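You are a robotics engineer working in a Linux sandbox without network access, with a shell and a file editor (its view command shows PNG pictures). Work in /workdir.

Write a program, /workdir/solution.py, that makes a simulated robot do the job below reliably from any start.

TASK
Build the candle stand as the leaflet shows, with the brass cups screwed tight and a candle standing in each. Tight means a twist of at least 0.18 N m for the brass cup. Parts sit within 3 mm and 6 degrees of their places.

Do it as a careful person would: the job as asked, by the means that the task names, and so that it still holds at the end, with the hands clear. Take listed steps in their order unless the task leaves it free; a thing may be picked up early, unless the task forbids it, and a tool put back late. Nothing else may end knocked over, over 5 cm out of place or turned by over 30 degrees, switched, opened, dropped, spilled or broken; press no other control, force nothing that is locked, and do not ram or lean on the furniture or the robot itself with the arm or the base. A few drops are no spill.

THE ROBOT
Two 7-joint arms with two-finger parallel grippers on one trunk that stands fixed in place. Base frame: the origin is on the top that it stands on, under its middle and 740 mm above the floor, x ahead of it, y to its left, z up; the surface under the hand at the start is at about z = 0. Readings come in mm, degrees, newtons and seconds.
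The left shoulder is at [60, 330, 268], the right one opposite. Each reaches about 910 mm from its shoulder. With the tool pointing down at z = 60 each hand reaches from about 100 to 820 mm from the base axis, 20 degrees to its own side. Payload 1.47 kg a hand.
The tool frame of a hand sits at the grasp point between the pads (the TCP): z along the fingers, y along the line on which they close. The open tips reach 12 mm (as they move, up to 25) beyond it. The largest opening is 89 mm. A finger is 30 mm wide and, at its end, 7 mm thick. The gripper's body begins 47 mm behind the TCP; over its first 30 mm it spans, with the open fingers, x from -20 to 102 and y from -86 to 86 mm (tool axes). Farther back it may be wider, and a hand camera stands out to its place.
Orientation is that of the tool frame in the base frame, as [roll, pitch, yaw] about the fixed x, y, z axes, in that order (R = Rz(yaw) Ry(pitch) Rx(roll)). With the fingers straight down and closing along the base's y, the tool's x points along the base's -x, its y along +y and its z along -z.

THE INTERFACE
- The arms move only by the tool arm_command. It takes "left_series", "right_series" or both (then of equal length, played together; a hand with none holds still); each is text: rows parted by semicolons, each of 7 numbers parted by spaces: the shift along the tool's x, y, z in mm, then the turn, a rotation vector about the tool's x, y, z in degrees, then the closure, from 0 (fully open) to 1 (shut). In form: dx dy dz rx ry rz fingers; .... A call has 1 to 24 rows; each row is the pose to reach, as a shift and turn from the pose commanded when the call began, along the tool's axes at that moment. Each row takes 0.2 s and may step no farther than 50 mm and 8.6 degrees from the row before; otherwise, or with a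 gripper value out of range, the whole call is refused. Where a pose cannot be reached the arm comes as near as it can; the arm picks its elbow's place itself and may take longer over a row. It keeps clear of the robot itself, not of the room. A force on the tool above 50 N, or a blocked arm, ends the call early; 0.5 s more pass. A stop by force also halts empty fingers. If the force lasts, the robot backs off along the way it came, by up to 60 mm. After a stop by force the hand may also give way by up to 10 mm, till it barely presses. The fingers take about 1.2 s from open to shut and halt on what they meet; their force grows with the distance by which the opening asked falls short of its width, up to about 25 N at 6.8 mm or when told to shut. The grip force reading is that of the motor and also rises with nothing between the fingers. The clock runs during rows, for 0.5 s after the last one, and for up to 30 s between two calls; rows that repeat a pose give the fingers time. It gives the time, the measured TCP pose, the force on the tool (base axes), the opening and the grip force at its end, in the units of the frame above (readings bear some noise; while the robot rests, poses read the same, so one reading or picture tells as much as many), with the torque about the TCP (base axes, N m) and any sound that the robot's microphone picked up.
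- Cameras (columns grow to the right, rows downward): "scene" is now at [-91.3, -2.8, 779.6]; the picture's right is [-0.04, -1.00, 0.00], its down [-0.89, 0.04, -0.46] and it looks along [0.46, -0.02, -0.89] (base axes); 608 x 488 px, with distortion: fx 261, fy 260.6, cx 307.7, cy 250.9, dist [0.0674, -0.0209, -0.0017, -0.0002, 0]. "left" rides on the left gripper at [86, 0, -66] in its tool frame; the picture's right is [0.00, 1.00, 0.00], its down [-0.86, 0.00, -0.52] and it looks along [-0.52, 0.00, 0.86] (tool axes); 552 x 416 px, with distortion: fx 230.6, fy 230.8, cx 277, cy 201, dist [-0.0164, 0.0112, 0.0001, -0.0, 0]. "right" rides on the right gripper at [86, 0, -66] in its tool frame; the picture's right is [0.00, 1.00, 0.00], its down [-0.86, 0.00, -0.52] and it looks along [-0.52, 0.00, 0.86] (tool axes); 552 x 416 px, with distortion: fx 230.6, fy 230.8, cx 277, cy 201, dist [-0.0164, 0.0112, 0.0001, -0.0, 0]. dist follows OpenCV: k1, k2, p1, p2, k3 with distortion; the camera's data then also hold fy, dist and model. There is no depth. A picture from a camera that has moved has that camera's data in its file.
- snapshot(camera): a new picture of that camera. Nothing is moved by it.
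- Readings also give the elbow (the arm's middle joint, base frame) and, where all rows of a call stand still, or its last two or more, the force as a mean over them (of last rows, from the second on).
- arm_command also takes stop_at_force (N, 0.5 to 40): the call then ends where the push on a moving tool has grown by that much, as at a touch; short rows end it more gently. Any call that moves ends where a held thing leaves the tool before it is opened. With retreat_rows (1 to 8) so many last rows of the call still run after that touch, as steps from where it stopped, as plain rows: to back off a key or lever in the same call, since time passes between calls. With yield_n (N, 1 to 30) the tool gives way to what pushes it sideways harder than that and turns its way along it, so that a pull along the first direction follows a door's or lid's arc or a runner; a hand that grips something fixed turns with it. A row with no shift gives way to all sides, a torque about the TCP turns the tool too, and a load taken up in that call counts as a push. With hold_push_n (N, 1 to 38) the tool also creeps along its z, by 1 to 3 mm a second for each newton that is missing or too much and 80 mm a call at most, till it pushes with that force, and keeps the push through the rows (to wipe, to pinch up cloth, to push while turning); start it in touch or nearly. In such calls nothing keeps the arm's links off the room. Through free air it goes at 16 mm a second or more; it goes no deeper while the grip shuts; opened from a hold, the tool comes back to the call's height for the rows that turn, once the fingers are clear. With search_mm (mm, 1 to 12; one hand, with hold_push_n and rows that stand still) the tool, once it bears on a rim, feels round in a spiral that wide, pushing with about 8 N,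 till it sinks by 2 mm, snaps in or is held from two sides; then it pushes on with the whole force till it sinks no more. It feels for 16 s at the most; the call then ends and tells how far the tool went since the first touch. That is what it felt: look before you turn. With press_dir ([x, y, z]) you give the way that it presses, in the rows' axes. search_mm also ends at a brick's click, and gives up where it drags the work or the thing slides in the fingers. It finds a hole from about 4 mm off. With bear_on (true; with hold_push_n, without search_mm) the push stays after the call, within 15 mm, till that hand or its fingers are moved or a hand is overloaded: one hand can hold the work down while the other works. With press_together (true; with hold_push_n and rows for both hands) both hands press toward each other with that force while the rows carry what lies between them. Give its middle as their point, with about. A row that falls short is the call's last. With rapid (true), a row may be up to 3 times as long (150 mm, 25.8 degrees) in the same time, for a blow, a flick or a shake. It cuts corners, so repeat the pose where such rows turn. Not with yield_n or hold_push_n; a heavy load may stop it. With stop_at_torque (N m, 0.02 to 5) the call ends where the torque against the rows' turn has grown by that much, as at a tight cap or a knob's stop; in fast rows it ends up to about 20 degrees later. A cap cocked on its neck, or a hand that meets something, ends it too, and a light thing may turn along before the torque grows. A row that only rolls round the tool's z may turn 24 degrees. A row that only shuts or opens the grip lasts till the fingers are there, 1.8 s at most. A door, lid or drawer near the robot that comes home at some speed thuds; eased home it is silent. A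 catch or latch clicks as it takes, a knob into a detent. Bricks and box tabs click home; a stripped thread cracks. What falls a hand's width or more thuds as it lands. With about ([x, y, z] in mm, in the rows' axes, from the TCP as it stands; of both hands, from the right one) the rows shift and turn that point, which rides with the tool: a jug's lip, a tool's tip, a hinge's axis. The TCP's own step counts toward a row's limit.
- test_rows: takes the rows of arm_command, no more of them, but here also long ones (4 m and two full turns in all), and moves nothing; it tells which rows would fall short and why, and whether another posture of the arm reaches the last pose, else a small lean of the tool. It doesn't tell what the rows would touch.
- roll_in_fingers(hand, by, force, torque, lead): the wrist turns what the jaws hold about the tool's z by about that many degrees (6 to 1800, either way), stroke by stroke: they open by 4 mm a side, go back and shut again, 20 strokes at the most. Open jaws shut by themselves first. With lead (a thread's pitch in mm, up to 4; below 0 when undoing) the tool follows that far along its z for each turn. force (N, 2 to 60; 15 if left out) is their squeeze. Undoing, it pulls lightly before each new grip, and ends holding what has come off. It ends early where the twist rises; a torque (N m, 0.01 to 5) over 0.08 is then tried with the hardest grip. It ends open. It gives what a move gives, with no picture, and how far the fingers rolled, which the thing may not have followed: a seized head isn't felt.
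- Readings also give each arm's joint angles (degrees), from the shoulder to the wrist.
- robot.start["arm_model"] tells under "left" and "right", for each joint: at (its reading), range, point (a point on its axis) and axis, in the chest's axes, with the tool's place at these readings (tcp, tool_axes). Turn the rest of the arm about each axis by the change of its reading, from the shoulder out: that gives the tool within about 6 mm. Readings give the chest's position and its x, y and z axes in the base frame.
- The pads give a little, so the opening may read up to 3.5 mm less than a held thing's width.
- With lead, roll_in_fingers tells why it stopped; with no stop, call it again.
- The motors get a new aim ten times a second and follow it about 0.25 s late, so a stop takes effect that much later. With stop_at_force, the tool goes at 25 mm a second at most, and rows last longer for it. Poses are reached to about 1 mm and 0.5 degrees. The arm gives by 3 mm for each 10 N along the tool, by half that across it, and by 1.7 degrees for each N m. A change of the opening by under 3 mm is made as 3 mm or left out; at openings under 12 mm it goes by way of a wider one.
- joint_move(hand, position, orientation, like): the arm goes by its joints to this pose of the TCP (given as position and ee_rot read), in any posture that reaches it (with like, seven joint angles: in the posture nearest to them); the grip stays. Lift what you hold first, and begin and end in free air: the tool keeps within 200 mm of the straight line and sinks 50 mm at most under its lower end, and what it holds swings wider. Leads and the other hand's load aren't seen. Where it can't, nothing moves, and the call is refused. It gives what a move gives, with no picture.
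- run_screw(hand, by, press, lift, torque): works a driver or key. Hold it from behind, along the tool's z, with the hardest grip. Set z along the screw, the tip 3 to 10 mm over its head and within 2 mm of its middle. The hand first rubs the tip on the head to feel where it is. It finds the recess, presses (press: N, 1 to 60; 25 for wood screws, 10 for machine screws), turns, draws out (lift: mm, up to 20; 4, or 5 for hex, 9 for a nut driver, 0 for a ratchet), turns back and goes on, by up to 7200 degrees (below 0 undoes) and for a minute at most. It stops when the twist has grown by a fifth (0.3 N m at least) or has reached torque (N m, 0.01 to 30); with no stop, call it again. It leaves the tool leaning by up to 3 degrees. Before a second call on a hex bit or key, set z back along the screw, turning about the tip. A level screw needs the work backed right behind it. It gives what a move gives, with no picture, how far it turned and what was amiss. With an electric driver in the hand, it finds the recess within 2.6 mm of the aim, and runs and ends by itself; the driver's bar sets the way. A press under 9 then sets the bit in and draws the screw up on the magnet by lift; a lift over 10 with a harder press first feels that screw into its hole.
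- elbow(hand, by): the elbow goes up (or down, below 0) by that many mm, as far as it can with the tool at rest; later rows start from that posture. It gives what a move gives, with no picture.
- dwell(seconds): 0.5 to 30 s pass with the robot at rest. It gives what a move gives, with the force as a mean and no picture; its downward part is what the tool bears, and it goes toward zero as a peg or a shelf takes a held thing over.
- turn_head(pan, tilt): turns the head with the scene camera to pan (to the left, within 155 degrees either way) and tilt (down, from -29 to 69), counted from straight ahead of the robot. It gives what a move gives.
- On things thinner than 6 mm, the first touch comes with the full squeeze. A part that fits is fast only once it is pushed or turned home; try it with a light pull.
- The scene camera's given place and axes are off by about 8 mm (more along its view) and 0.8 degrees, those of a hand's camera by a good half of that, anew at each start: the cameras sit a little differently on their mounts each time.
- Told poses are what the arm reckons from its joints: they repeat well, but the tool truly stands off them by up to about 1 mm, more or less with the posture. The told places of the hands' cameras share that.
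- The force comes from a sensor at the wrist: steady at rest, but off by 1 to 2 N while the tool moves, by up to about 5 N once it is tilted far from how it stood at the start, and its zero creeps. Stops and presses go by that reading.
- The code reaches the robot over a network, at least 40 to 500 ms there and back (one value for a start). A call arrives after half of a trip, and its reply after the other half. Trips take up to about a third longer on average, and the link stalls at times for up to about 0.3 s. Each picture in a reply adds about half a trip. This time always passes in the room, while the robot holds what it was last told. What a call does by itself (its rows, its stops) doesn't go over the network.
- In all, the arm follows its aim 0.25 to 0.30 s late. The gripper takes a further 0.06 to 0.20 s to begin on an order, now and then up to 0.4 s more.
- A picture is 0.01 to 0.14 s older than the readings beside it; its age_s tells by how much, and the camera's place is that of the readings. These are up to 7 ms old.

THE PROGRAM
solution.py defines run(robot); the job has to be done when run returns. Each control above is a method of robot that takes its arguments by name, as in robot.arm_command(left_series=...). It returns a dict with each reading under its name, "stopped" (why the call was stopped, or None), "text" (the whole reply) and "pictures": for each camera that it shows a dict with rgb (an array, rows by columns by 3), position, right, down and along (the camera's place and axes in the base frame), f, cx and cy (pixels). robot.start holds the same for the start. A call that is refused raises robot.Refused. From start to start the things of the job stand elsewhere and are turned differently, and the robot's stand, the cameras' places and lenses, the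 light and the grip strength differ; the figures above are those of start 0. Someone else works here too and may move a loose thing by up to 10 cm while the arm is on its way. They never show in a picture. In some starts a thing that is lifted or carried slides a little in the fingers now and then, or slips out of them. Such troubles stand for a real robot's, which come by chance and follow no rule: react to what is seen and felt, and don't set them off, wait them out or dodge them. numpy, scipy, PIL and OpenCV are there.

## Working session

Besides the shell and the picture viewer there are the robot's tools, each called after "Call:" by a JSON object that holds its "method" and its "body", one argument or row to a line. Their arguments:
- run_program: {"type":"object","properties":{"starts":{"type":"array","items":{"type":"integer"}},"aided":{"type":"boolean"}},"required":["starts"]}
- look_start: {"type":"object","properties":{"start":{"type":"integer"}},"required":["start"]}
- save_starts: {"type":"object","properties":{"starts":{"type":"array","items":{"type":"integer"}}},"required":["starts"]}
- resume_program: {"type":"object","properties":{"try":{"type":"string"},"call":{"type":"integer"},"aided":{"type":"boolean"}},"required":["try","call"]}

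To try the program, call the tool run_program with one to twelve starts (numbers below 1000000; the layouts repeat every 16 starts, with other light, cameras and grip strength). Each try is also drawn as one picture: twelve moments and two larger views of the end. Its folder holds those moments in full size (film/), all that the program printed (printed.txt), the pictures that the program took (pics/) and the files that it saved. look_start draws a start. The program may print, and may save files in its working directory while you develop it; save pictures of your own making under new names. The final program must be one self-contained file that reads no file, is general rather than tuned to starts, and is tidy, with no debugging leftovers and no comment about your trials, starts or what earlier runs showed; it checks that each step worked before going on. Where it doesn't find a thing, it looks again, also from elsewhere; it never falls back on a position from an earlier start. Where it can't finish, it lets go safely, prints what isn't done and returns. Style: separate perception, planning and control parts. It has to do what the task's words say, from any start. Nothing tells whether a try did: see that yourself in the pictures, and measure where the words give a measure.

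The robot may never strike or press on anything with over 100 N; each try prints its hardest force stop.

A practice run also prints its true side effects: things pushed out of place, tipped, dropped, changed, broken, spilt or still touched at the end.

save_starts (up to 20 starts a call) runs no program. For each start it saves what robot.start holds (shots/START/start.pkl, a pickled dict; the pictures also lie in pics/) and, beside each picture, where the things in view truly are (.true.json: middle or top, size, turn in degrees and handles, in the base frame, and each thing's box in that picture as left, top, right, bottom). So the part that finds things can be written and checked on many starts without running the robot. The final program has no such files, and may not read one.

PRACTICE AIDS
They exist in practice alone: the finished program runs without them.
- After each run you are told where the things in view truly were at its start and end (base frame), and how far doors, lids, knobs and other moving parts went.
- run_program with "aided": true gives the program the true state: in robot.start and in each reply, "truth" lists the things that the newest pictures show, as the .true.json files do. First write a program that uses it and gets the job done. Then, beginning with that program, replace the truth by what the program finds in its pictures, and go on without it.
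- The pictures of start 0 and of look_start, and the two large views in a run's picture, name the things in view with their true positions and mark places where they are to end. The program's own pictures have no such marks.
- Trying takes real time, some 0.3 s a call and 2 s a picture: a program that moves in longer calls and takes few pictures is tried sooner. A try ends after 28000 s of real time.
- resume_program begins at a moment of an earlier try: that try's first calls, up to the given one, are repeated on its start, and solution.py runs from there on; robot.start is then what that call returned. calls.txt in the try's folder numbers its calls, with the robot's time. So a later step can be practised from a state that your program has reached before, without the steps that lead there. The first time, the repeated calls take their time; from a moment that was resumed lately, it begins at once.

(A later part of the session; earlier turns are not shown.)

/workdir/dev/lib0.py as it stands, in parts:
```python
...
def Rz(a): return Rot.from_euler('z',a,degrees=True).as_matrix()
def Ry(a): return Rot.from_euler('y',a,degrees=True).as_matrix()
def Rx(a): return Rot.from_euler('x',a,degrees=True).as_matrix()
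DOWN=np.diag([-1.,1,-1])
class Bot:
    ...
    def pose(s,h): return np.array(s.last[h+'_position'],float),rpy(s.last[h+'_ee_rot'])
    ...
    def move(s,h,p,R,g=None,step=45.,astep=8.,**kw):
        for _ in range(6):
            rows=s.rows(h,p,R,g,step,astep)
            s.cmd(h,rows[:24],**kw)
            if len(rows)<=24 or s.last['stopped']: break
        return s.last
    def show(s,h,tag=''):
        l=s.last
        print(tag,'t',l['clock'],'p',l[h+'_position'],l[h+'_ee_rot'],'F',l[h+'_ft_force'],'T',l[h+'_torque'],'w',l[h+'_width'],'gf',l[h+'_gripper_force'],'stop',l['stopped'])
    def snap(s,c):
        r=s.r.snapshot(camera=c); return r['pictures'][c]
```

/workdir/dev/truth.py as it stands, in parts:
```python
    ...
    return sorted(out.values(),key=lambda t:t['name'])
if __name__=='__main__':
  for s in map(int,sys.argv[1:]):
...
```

View /workdir/dev/v.png

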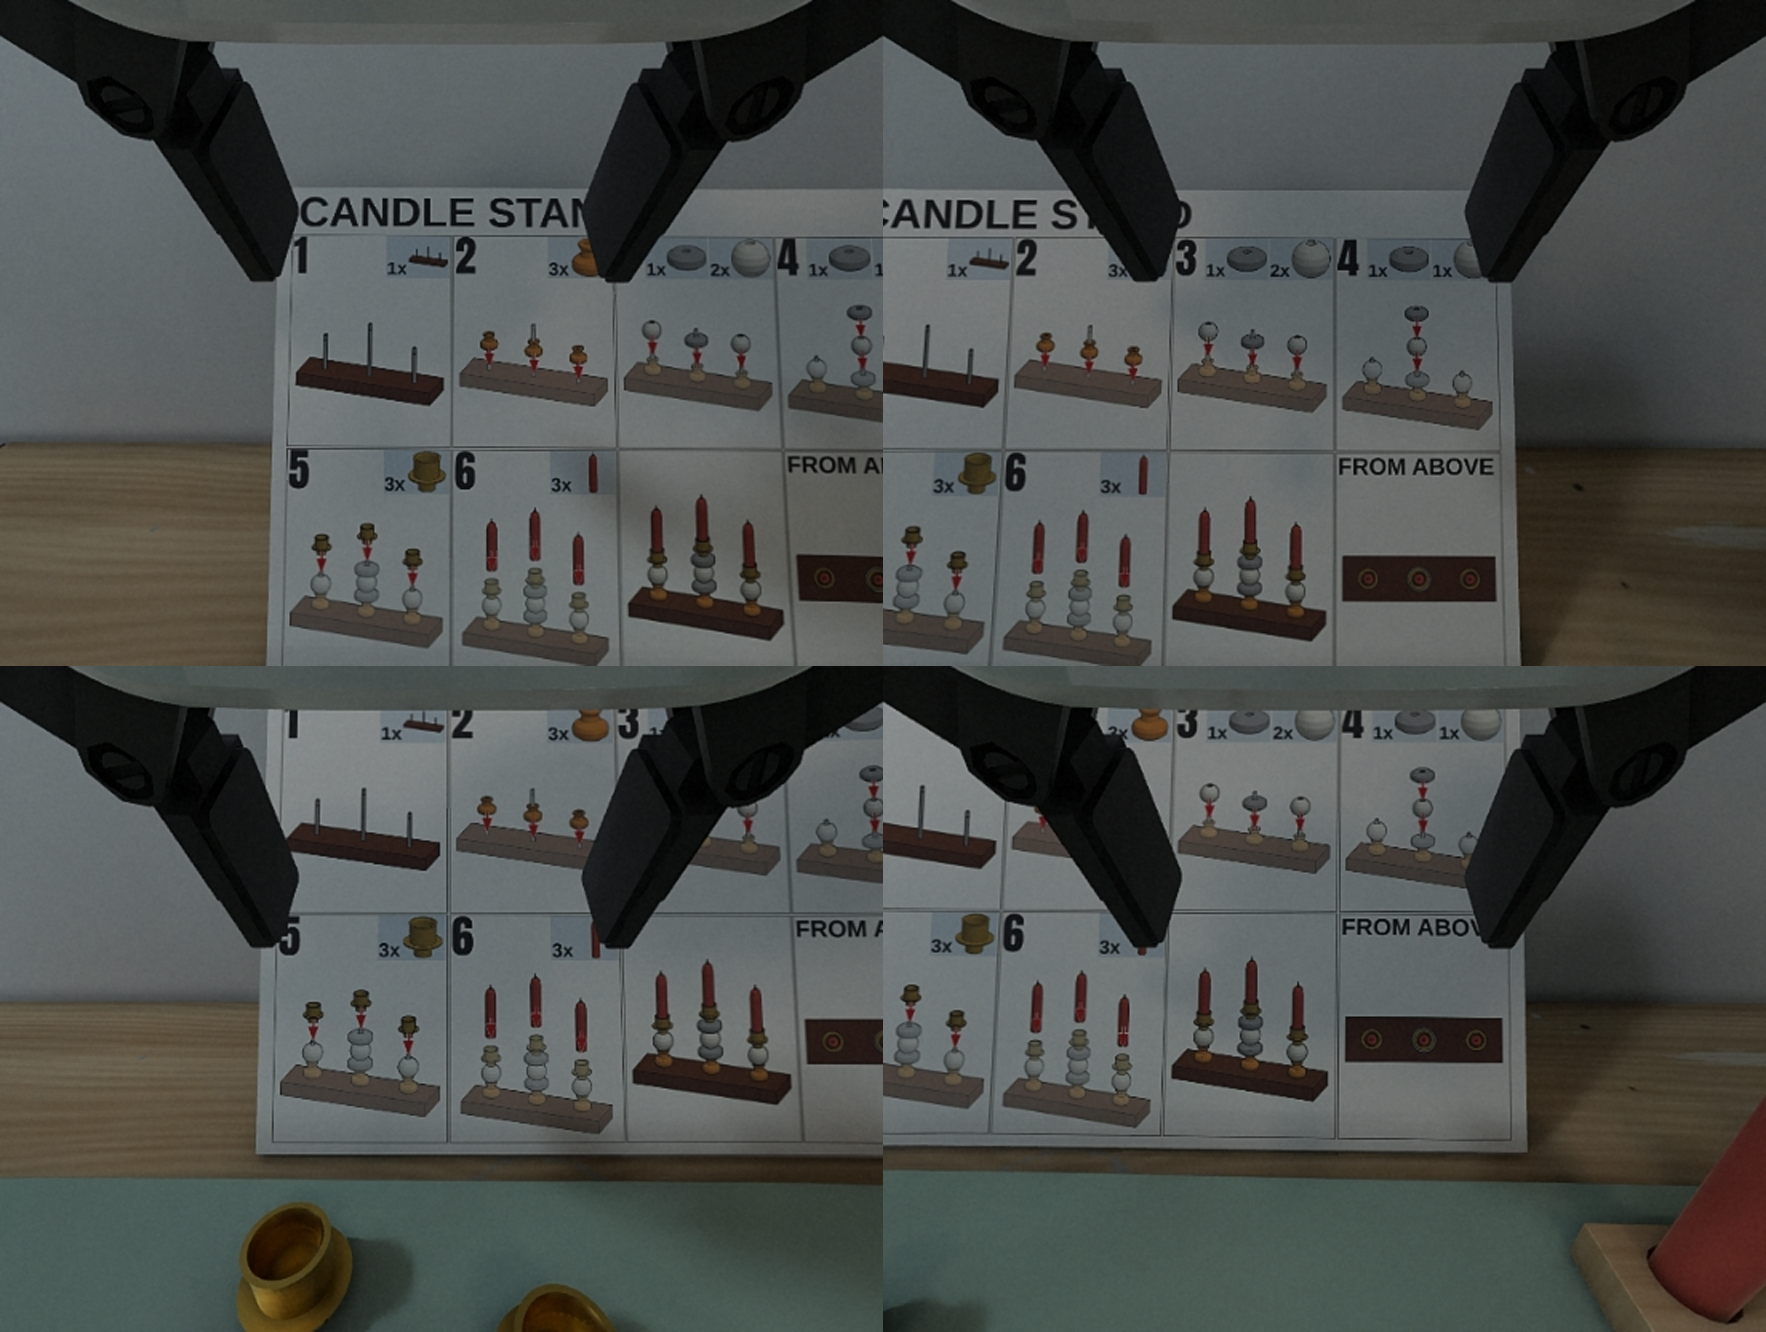

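```bash
cd /workdir; python3 -c "
import cv2, numpy as np, json
ims=[cv2.imread(f'shots/{i}/pics/000_{c}.png') for i in (1,2,3,6,8,15) for c in ('left','right')]
ims=[np.clip(im*1.0,0,255).astype(np.uint8) for im in ims]
cv2.imwrite('dev/v.png',np.vstack([np.hstack(ims[k*4:k*4+4]) for k in range(3)]))
for i in range(16):
    for c in ('right','scene'):
        j=json.load(open(f'shots/{i}/pics/000_{c}.json')); im=cv2.imread(f'shots/{i}/pics/000_{c}.png')
        print(i,c,im.shape[:2],j['f'],j['fy'],j['cx'],j['cy'],j['dist'], j['position'] if c=='scene' else '',end=' | ')
    print()
"
```

```text
0 right (416, 552) 230.6 230.8 277.0 201.0 [-0.0164, 0.0112, 0.0001, -0.0, 0]  | 0 scene (488, 608) 261.0 260.6 307.7 250.9 [0.0674, -0.0209, -0.0017, -0.0002, 0] [-91.3, -2.8, 779.6] | 
1 right (416, 552) 230.6 230.8 277.0 201.0 [-0.0164, 0.0112, 0.0001, -0.0, 0]  | 1 scene (488, 608) 234.4 234.0 307.7 250.9 [0.0674, -0.0209, -0.0017, -0.0002, 0] [-98.4, 0.4, 773.7] | 
2 right (416, 552) 230.6 230.8 277.0 201.0 [-0.0164, 0.0112, 0.0001, -0.0, 0]  | 2 scene (488, 608) 248.7 248.3 307.7 250.9 [0.0674, -0.0209, -0.0017, -0.0002, 0] [-92.9, 0.1, 778.1] | 
3 right (416, 552) 230.6 230.8 277.0 201.0 [-0.0164, 0.0112, 0.0001, -0.0, 0]  | 3 scene (488, 608) 238.3 237.9 307.7 250.9 [0.0674, -0.0209, -0.0017, -0.0002, 0] [-91.5, -7.9, 779.7] | 
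4 right (416, 552) 230.6 230.8 277.0 201.0 [-0.0164, 0.0112, 0.0001, -0.0, 0]  | 4 scene (488, 608) 264.2 263.9 307.7 250.9 [0.0674, -0.0209, -0.0017, -0.0002, 0] [-90.2, -19.3, 783.0] | 
5 right (416, 552) 230.6 230.8 277.0 201.0 [-0.0164, 0.0112, 0.0001, -0.0, 0]  | 5 scene (488, 608) 278.8 278.4 307.7 250.9 [0.0674, -0.0209, -0.0017, -0.0002, 0] [-90.3, -3.4, 780.4] | 
6 right (416, 552) 230.6 230.8 277.0 201.0 [-0.0164, 0.0112, 0.0001, -0.0, 0]  | 6 scene (488, 608) 282.1 281.7 307.7 250.9 [0.0674, -0.0209, -0.0017, -0.0002, 0] [-90.9, -2.0, 779.8] | 
7 right (416, 552) 230.6 230.8 277.0 201.0 [-0.0164, 0.0112, 0.0001, -0.0, 0]  | 7 scene (488, 608) 280.0 279.5 307.7 250.9 [0.0674, -0.0209, -0.0017, -0.0002, 0] [-95.1, 4.5, 776.4] | 
8 right (416, 552) 230.6 230.8 277.0 201.0 [-0.0164, 0.0112, 0.0001, -0.0, 0]  | 8 scene (488, 608) 270.8 270.4 307.7 250.9 [0.0674, -0.0209, -0.0017, -0.0002, 0] [-93.3, -17.3, 779.7] | 
9 right (416, 552) 230.6 230.8 277.0 201.0 [-0.0164, 0.0112, 0.0001, -0.0, 0]  | 9 scene (488, 608) 235.2 234.8 307.7 250.9 [0.0674, -0.0209, -0.0017, -0.0002, 0] [-93.9, -6.6, 777.6] | 
10 right (416, 552) 230.6 230.8 277.0 201.0 [-0.0164, 0.0112, 0.0001, -0.0, 0]  | 10 scene (488, 608) 228.5 228.2 307.7 250.9 [0.0674, -0.0209, -0.0017, -0.0002, 0] [-92.2, -1.6, 778.8] | 
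11 right (416, 552) 230.6 230.8 277.0 201.0 [-0.0164, 0.0112, 0.0001, -0.0, 0]  | 11 scene (488, 608) 269.5 269.1 307.7 250.9 [0.0674, -0.0209, -0.0017, -0.0002, 0] [-94.1, -15.0, 778.6] | 
12 right (416, 552) 230.6 230.8 277.0 201.0 [-0.0164, 0.0112, 0.0001, -0.0, 0]  | 12 scene (488, 608) 229.6 229.2 307.7 250.9 [0.0674, -0.0209, -0.0017, -0.0002, 0] [-89.1, 1.2, 781.6] | 
13 right (416, 552) 230.6 230.8 277.0 201.0 [-0.0164, 0.0112, 0.0001, -0.0, 0]  | 13 scene (488, 608) 314.2 313.8 307.7 250.9 [0.0674, -0.0209, -0.0017, -0.0002, 0] [-98.1, -10.4, 774.7] | 
14 right (416, 552) 230.6 230.8 277.0 201.0 [-0.0164, 0.0112, 0.0001, -0.0, 0]  | 14 scene (488, 608) 272.3 271.9 307.7 250.9 [0.0674, -0.0209, -0.0017, -0.0002, 0] [-92.1, -3.1, 778.9] | 
15 right (416, 552) 230.6 230.8 277.0 201.0 [-0.0164, 0.0112, 0.0001, -0.0, 0]  | 15 scene (488, 608) 300.4 299.9 307.7 250.9 [0.0674, -0.0209, -0.0017, -0.0002, 0] [-95.6, -9.0, 776.4] | 
```

View /workdir/dev/v.png

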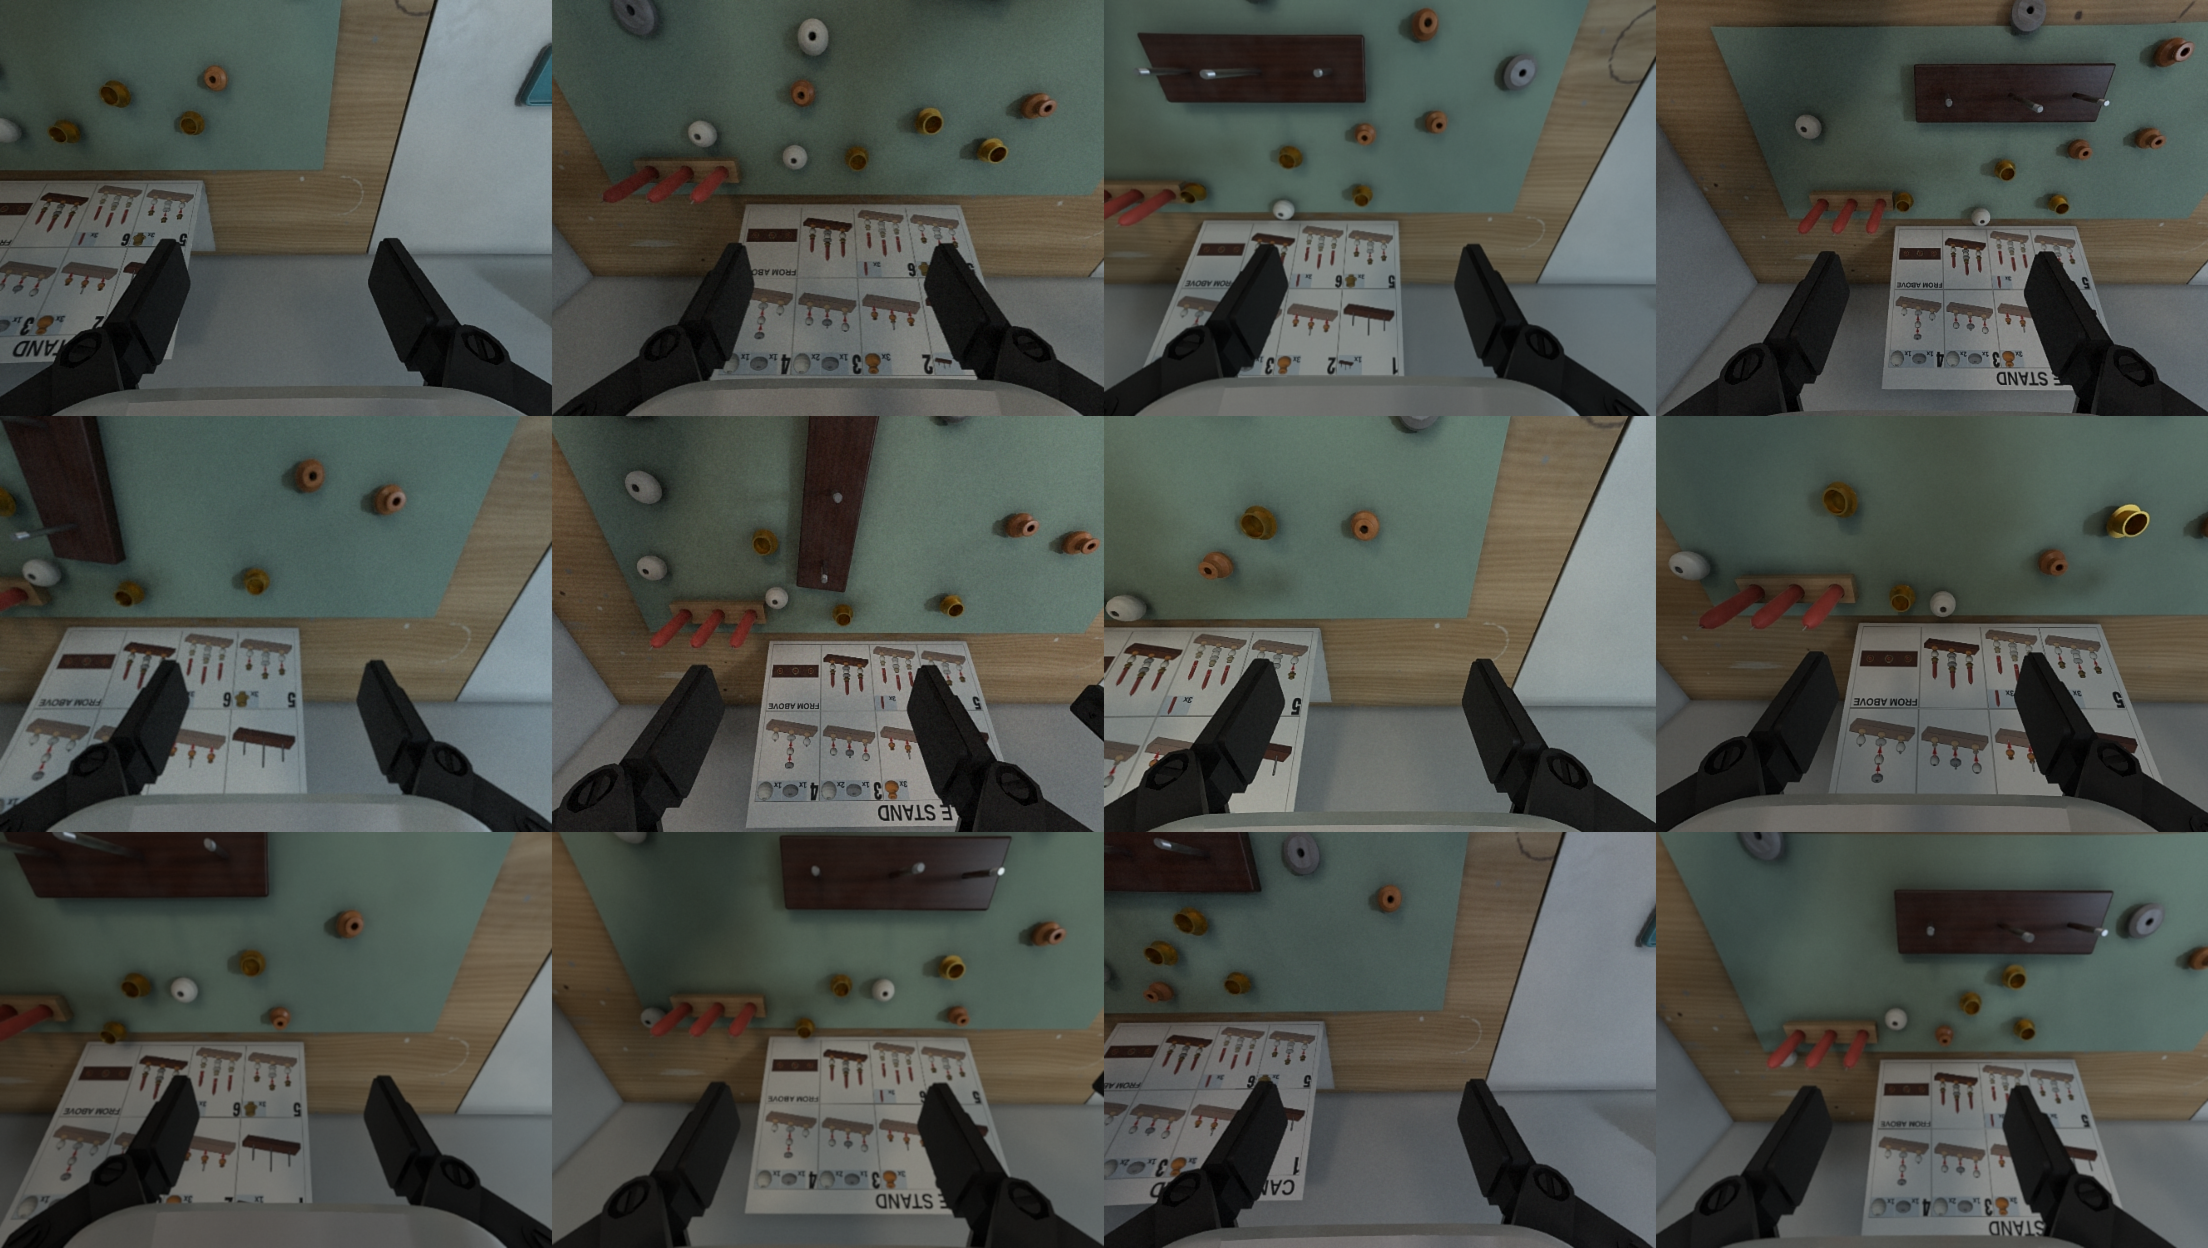

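```bash
cd /workdir; cat > dev/t2.py <<'E'
CAM_P=np.array([86.,0,-66])
def run(robot):
    b=Bot(robot)
    def side(h,t,yaw,tilt=50,d=105,zc=62):
        R=Rz(yaw)@Ry(-tilt)@DOWN
        c=np.array([t[0]-d*np.cos(np.radians(yaw)),t[1]-d*np.sin(np.radians(yaw)),zc])
        p=c-R@CAM_P
        p0,_=b.pose(h)
        b.move(h,[p0[0],p0[1],260],b.pose(h)[1])
        b.move(h,[p[0],p[1],260],R); b.move(h,p,R,stop_at_force=None) if False else b.move(h,p,R); b.show(h,'side'); b.snap(h)
        b.move(h,p+[0,0,45],R); b.snap(h)
    for h,y in (('right',-120),('left',250)):
        if h=='left': b.move('right',[300,-450,300],DOWN)
        for yaw in (0,-50,-25,25,50):
            b.move(h,[440,y,240],Rz(yaw)@DOWN); b.show(h); b.snap(h)
        for p,R in (([440,y+70,240],DOWN),([370,y,240],DOWN),([440,y,170],DOWN),([420,y,240],Ry(-25)@DOWN),([420,y,240],Ry(20)@DOWN),([420,y,240],Rx(25)@DOWN),([420,y,240],Rx(-25)@DOWN)):
            b.move(h,p,R); b.show(h); b.snap(h)
        if h=='right':
            side(h,(375,-365),30)
            side(h,(508,-259),0,d=150,zc=75)
            side(h,(306,-72),90,d=130,zc=125)
            b.move(h,[300,-200,260],DOWN)
            b.move(h,[200,-100,250],Ry(35)@DOWN); b.show(h); b.snap(h)
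            b.move(h,[300,-200,260],DOWN)
        else:
            side(h,(375,378),-20)
            side(h,(513,184),-60)
            side(h,(279,242),-90)
            b.move(h,[300,300,260],DOWN)
E
cat dev/lib0.py dev/t2.py > solution.py
```

```text
(no output)
```

Call:
{"method": "run_program", "body": {
  "starts": [0]
}}

```text
start 0: the program ran to its end; ended at 108 s after 90 calls; force stops 0; side effects: pressed on wallx- with the arm or base; picture: runs/003_start0/film.png
truly, at the start (base frame, mm): candle stand base middle [306.0, 33.0, 83.0], turned -91.0 degrees; pine knob middle [441.0, 206.0, 26.0], turned 90.0 degrees; white ball middle [445.0, -123.0, 27.0], turned -44.0 degrees; pine knob middle [375.0, 378.0, 26.0], turned -29.0 degrees; grey disc middle [204.0, -231.0, 16.0], turned -90.0 degrees; white ball middle [375.0, -365.0, 27.0], turned 177.0 degrees; grey disc middle [279.0, 242.0, 19.0], turned 176.0 degrees; pine knob middle [163.0, -64.0, 17.0], turned 148.0 degrees; white ball middle [112.0, 86.0, 19.0], turned -120.0 degrees; red candle middle [509.0, -199.0, 68.0], turned -91.0 degrees; red candle middle [508.0, -259.0, 68.0], turned -91.0 degrees; red candle middle [508.0, -319.0, 68.0], turned -91.0 degrees; brass cup middle [423.0, 137.0, 27.0], turned 108.0 degrees; brass cup middle [485.0, 97.0, 27.0], turned 8.0 degrees; brass cup middle [513.0, 184.0, 27.0], turned -174.0 degrees; candle stand work board middle [391.0, 33.0, 15.0], turned -91.0 degrees
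truly, at the end (base frame, mm): candle stand base middle [306.0, 33.0, 83.0], turned -91.0 degrees; pine knob middle [441.0, 206.0, 26.0], turned 90.0 degrees; white ball middle [445.0, -123.0, 27.0], turned -44.0 degrees; grey disc middle [204.0, -231.0, 16.0], turned -90.0 degrees; white ball middle [375.0, -365.0, 27.0], turned 177.0 degrees; grey disc middle [279.0, 242.0, 19.0], turned 176.0 degrees; pine knob middle [163.0, -64.0, 17.0], turned 148.0 degrees; white ball middle [112.0, 86.0, 19.0], turned -120.0 degrees; red candle middle [509.0, -199.0, 68.0], turned -91.0 degrees; red candle middle [508.0, -259.0, 68.0], turned -91.0 degrees; red candle middle [508.0, -319.0, 68.0], turned -91.0 degrees; brass cup middle [423.0, 137.0, 27.0], turned 108.0 degrees; brass cup middle [485.0, 97.0, 27.0], turned 8.0 degrees; brass cup middle [513.0, 184.0, 27.0], turned -174.0 degrees; candle stand work board middle [391.0, 33.0, 15.0], turned -91.0 degrees; candle stand leaflet middle [682.0, 26.0, 133.0], turned -90.0 degrees
2 (right hand): the arm was blocked (forearm on something outside); the commanded pose is now the measured one
side t 36.0 p [463.9, -259.0, 98.7] [179.8, 50.1, 179.9] F [-0.3, -0.1, 0.0] T [0.03, 0.04, 0.0] w 88.7 gf 0.0 stop None
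side t 44.8 p [442.5, -236.4, 242.5] [-178.1, 49.1, -165.9] F [-0.2, -0.2, 0.2] T [0.04, 0.07, 0.01] w 88.7 gf 0.1 stop stopped in row 3 (right hand): the arm was blocked (forearm on something outside); the commanded pose is now the measured one
 t 52.0 p [415.5, -222.1, 236.6] [-178.7, 42.8, -161.1] F [-0.1, -0.3, 0.2] T [0.05, 0.05, 0.03] w 88.7 gf 0.0 stop stopped in row 2 (right hand): the arm was blocked (forearm on something outside); the commanded pose is now the measured one
 t 60.1 p [439.9, 249.0, 239.6] [179.9, -0.2, 180.0] F [0.3, -0.4, -0.3] T [0.05, 0.04, 0.01] w 88.7 gf 0.1 stop None
 t 62.4 p [439.8, 250.7, 240.5] [-179.9, 0.3, 129.9] F [0.4, -0.3, 0.2] T [0.05, 0.03, 0.01] w 88.7 gf 0.2 stop None
 t 64.0 p [439.8, 249.6, 239.6] [179.7, 0.0, 155.3] F [0.0, -0.4, -0.1] T [0.06, 0.0, 0.0] w 88.7 gf 0.1 stop None
 t 66.3 p [440.3, 250.0, 240.2] [180.0, 0.0, -155.2] F [0.3, -0.4, 0.1] T [0.03, 0.03, 0.0] w 88.7 gf 0.1 stop None
 t 68.6 p [439.0, 251.8, 241.0] [179.8, -0.3, -130.4] F [0.4, -0.2, -0.2] T [0.03, 0.05, 0.0] w 88.7 gf 0.2 stop None
 t 70.9 p [440.8, 318.7, 239.1] [-179.7, 0.3, -179.5] F [0.2, -0.2, -0.3] T [0.04, 0.03, 0.01] w 88.7 gf 0.1 stop None
 t 73.2 p [370.5, 250.2, 239.5] [179.8, 0.0, 179.9] F [0.4, -0.5, 0.2] T [0.07, 0.05, 0.0] w 88.7 gf 0.0 stop None
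 t 75.5 p [439.2, 250.2, 170.9] [179.7, 0.1, 179.9] F [0.3, -0.2, 0.0] T [0.03, 0.04, 0.01] w 88.7 gf 0.1 stop None
 t 78.0 p [419.7, 250.0, 239.9] [-179.5, 25.1, -179.9] F [-0.8, -0.6, 0.4] T [0.09, -0.09, 0.05] w 88.7 gf 0.1 stop None
 t 80.3 p [420.5, 250.0, 239.7] [179.6, -20.2, -179.7] F [1.5, -0.1, -0.7] T [0.01, 0.23, -0.01] w 88.7 gf 0.0 stop None
 t 82.0 p [419.9, 250.3, 240.3] [155.1, 0.1, -179.9] F [1.2, -0.4, 0.7] T [0.02, 0.15, 0.08] w 88.7 gf 0.1 stop None
 t 84.3 p [419.4, 249.2, 239.7] [-155.0, 0.1, 179.9] F [0.2, 0.3, -0.7] T [-0.08, 0.02, -0.01] w 88.7 gf 0.1 stop None
side t 89.0 p [376.0, 376.9, 194.7] [-179.7, 50.0, 160.3] F [-1.2, -0.3, 1.3] T [0.08, 0.02, 0.1] w 88.7 gf 0.0 stop None
side t 96.9 p [513.2, 182.7, 85.6] [-179.9, 49.8, 120.0] F [-0.8, 0.2, -0.3] T [-0.05, -0.08, 0.07] w 88.7 gf 0.0 stop None
side t 103.0 p [278.2, 241.6, 85.5] [-179.4, 50.3, 90.0] F [-0.1, 0.2, -1.0] T [-0.13, 0.0, 0.03] w 88.7 gf 0.0 stop None
```

```bash
cd /workdir/runs/003_start0; cut -c1-260 printed.txt | head -18; ls pics | grep png | tr '\n' ' '
```

```text
 t 1.2 p [440.0, -119.9, 240.2] [179.9, 0.1, 179.9] F [-0.2, 0.0, 0.6] T [0.0, -0.02, 0.0] w 88.7 gf 0.0 stop None
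 t 3.6 p [440.0, -119.7, 239.4] [-180.0, 0.0, 130.2] F [0.0, 0.0, 0.3] T [0.01, 0.0, 0.01] w 88.7 gf 0.0 stop None
 t 5.3 p [440.4, -119.9, 240.6] [-180.0, 0.0, 154.9] F [-0.1, -0.1, 0.1] T [0.01, -0.02, 0.01] w 88.7 gf 0.0 stop None
 t 7.6 p [439.4, -120.3, 240.3] [180.0, 0.0, -155.0] F [0.0, 0.2, -0.1] T [-0.04, -0.01, 0.01] w 88.7 gf 0.0 stop None
 t 9.5 p [440.2, -120.0, 238.8] [179.8, -0.1, -129.8] F [0.0, 0.2, 0.2] T [-0.04, 0.0, 0.0] w 88.7 gf 0.1 stop None
 t 11.8 p [440.5, -50.3, 241.5] [-179.8, 0.3, 179.7] F [0.2, 0.5, 0.6] T [-0.08, 0.03, 0.0] w 88.7 gf 0.1 stop None
 t 13.3 p [369.7, -120.0, 239.0] [180.0, 0.1, 179.9] F [-0.2, 0.0, 0.1] T [-0.02, 0.0, 0.02] w 88.7 gf 0.0 stop None
 t 14.8 p [439.6, -119.9, 170.0] [180.0, -0.6, -179.6] F [0.0, 0.3, -0.4] T [-0.03, 0.01, -0.01] w 88.7 gf 0.1 stop None
 t 16.6 p [419.5, -120.5, 240.1] [179.8, 25.4, 179.9] F [-0.5, -0.1, -0.1] T [0.02, -0.04, -0.01] w 88.7 gf 0.0 stop None
 t 18.7 p [420.5, -118.7, 239.4] [-179.9, -20.0, 179.6] F [-0.3, 0.4, 0.3] T [-0.06, -0.06, 0.03] w 88.7 gf 0.0 stop None
 t 20.4 p [420.0, -120.7, 240.3] [155.0, 0.0, -179.6] F [0.0, -0.1, 0.3] T [0.01, -0.01, 0.0] w 88.7 gf 0.1 stop None
 t 22.6 p [419.9, -119.4, 239.6] [-154.8, 0.1, 179.9] F [-0.2, 0.3, 0.3] T [-0.03, 0.0, 0.01] w 88.7 gf 0.0 stop None
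side t 29.1 p [406.2, -208.5, 262.2] [-166.0, 18.6, -165.2] F [-0.4, -0.4, 0.4] T [0.07, -0.01, 0.02] w 88.7 gf 0.0 stop stopped in row 2 (right hand): the arm was blocked (forearm on something outside); the commanded pose is now the measured one
side t 36.0 p [463.9, -259.0, 98.7] [179.8, 50.1, 179.9] F [-0.3, -0.1, 0.0] T [0.03, 0.04, 0.0] w 88.7 gf 0.0 stop None
side t 44.8 p [442.5, -236.4, 242.5] [-178.1, 49.1, -165.9] F [-0.2, -0.2, 0.2] T [0.04, 0.07, 0.01] w 88.7 gf 0.1 stop stopped in row 3 (right hand): the arm was blocked (forearm on something outside); the commanded pose is now the measured one
 t 52.0 p [415.5, -222.1, 236.6] [-178.7, 42.8, -161.1] F [-0.1, -0.3, 0.2] T [0.05, 0.05, 0.03] w 88.7 gf 0.0 stop stopped in row 2 (right hand): the arm was blocked (forearm on something outside); the commanded pose is now the measured one
 t 60.1 p [439.9, 249.0, 239.6] [179.9, -0.2, 180.0] F [0.3, -0.4, -0.3] T [0.05, 0.04, 0.01] w 88.7 gf 0.1 stop None
 t 62.4 p [439.8, 250.7, 240.5] [-179.9, 0.3, 129.9] F [0.4, -0.3, 0.2] T [0.05, 0.03, 0.01] w 88.7 gf 0.2 stop None
000_left.png 000_right.png 000_scene.png 002_right.png 004_right.png 007_right.png 009_right.png 011_right.png 014_right.png 016_right.png 018_right.png 020_right.png 023_right.png 025_right.png 027_right.png 033_right.png 035_right.png 040_right.png 042_right.png 047_right.png 049_right.png 053_right.png 058_left.png 061_left.png 063_left.png 065_left.png 068_left.png 070_left.png 072_left.png 075_left.png 077_left.png 079_left.png 082_left.png 084_left.png 089_left.png 091_left.png 096_left.png 098_left.png 103_left.png 105_left.png 
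```

View /workdir/runs/003_start0/film.png

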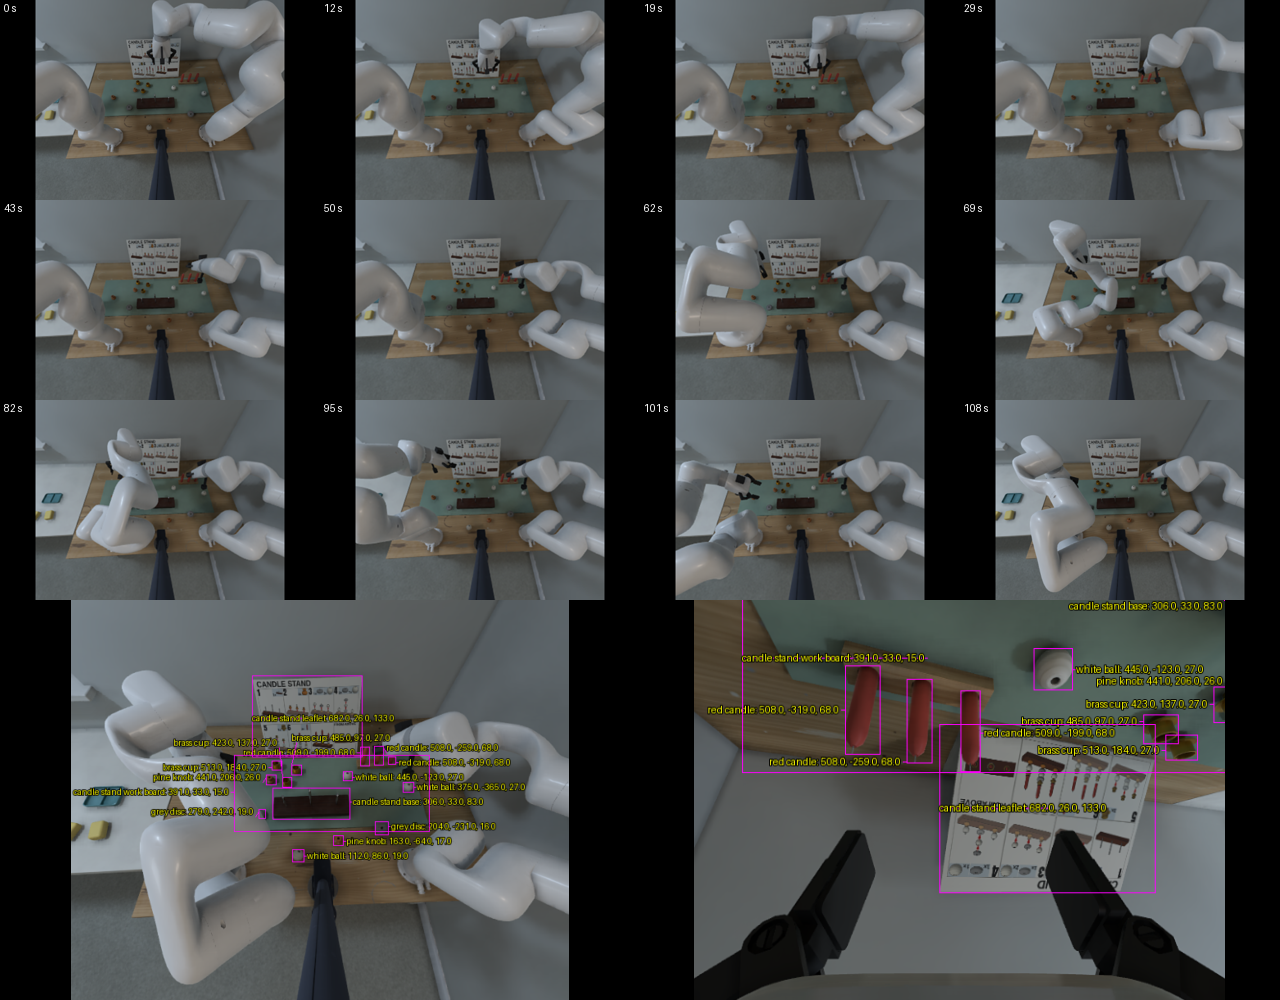

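```bash
cd /workdir; cat > dev/mont.py <<'E'
import cv2, numpy as np, sys, glob
def mont(files,out='dev/v.png',cols=2,scale=1.5,flip=True,gain=1.0,crop=None):
    ims=[]
    for f in files:
        im=cv2.imread(f)
        if crop: im=im[crop[1]:crop[3],crop[0]:crop[2]]
        if flip and 'scene' not in f and 'film' not in f: im=im[::-1,::-1]
        im=cv2.resize(im,None,fx=scale,fy=scale,interpolation=cv2.INTER_CUBIC)
        im=np.clip(im*gain,0,255).astype(np.uint8)
        cv2.putText(im,f.split('/')[-1][:-4],(5,15),0,0.5,(0,255,255),1)
        ims.append(im)
    H=max(i.shape[0] for i in ims);W=max(i.shape[1] for i in ims)
    ims=[cv2.copyMakeBorder(i,0,H-i.shape[0],0,W-i.shape[1],0) for i in ims]
    while len(ims)%cols: ims.append(np.zeros_like(ims[0]))
    cv2.imwrite(out,np.vstack([np.hstack(ims[k:k+cols]) for k in range(0,len(ims),cols)]))
if __name__=='__main__':
    run=glob.glob(f'/workdir/runs/{sys.argv[1]}_*')[0]
    cols=int(sys.argv[2]); scale=float(sys.argv[3])
    mont([glob.glob(f'{run}/pics/{int(n):03d}_*.png')[0] for n in sys.argv[4:]],cols=cols,scale=scale,gain=1.4)
E
python3 dev/mont.py 003 2 1.5 40 96 103 89
```

```text
(no output)
```

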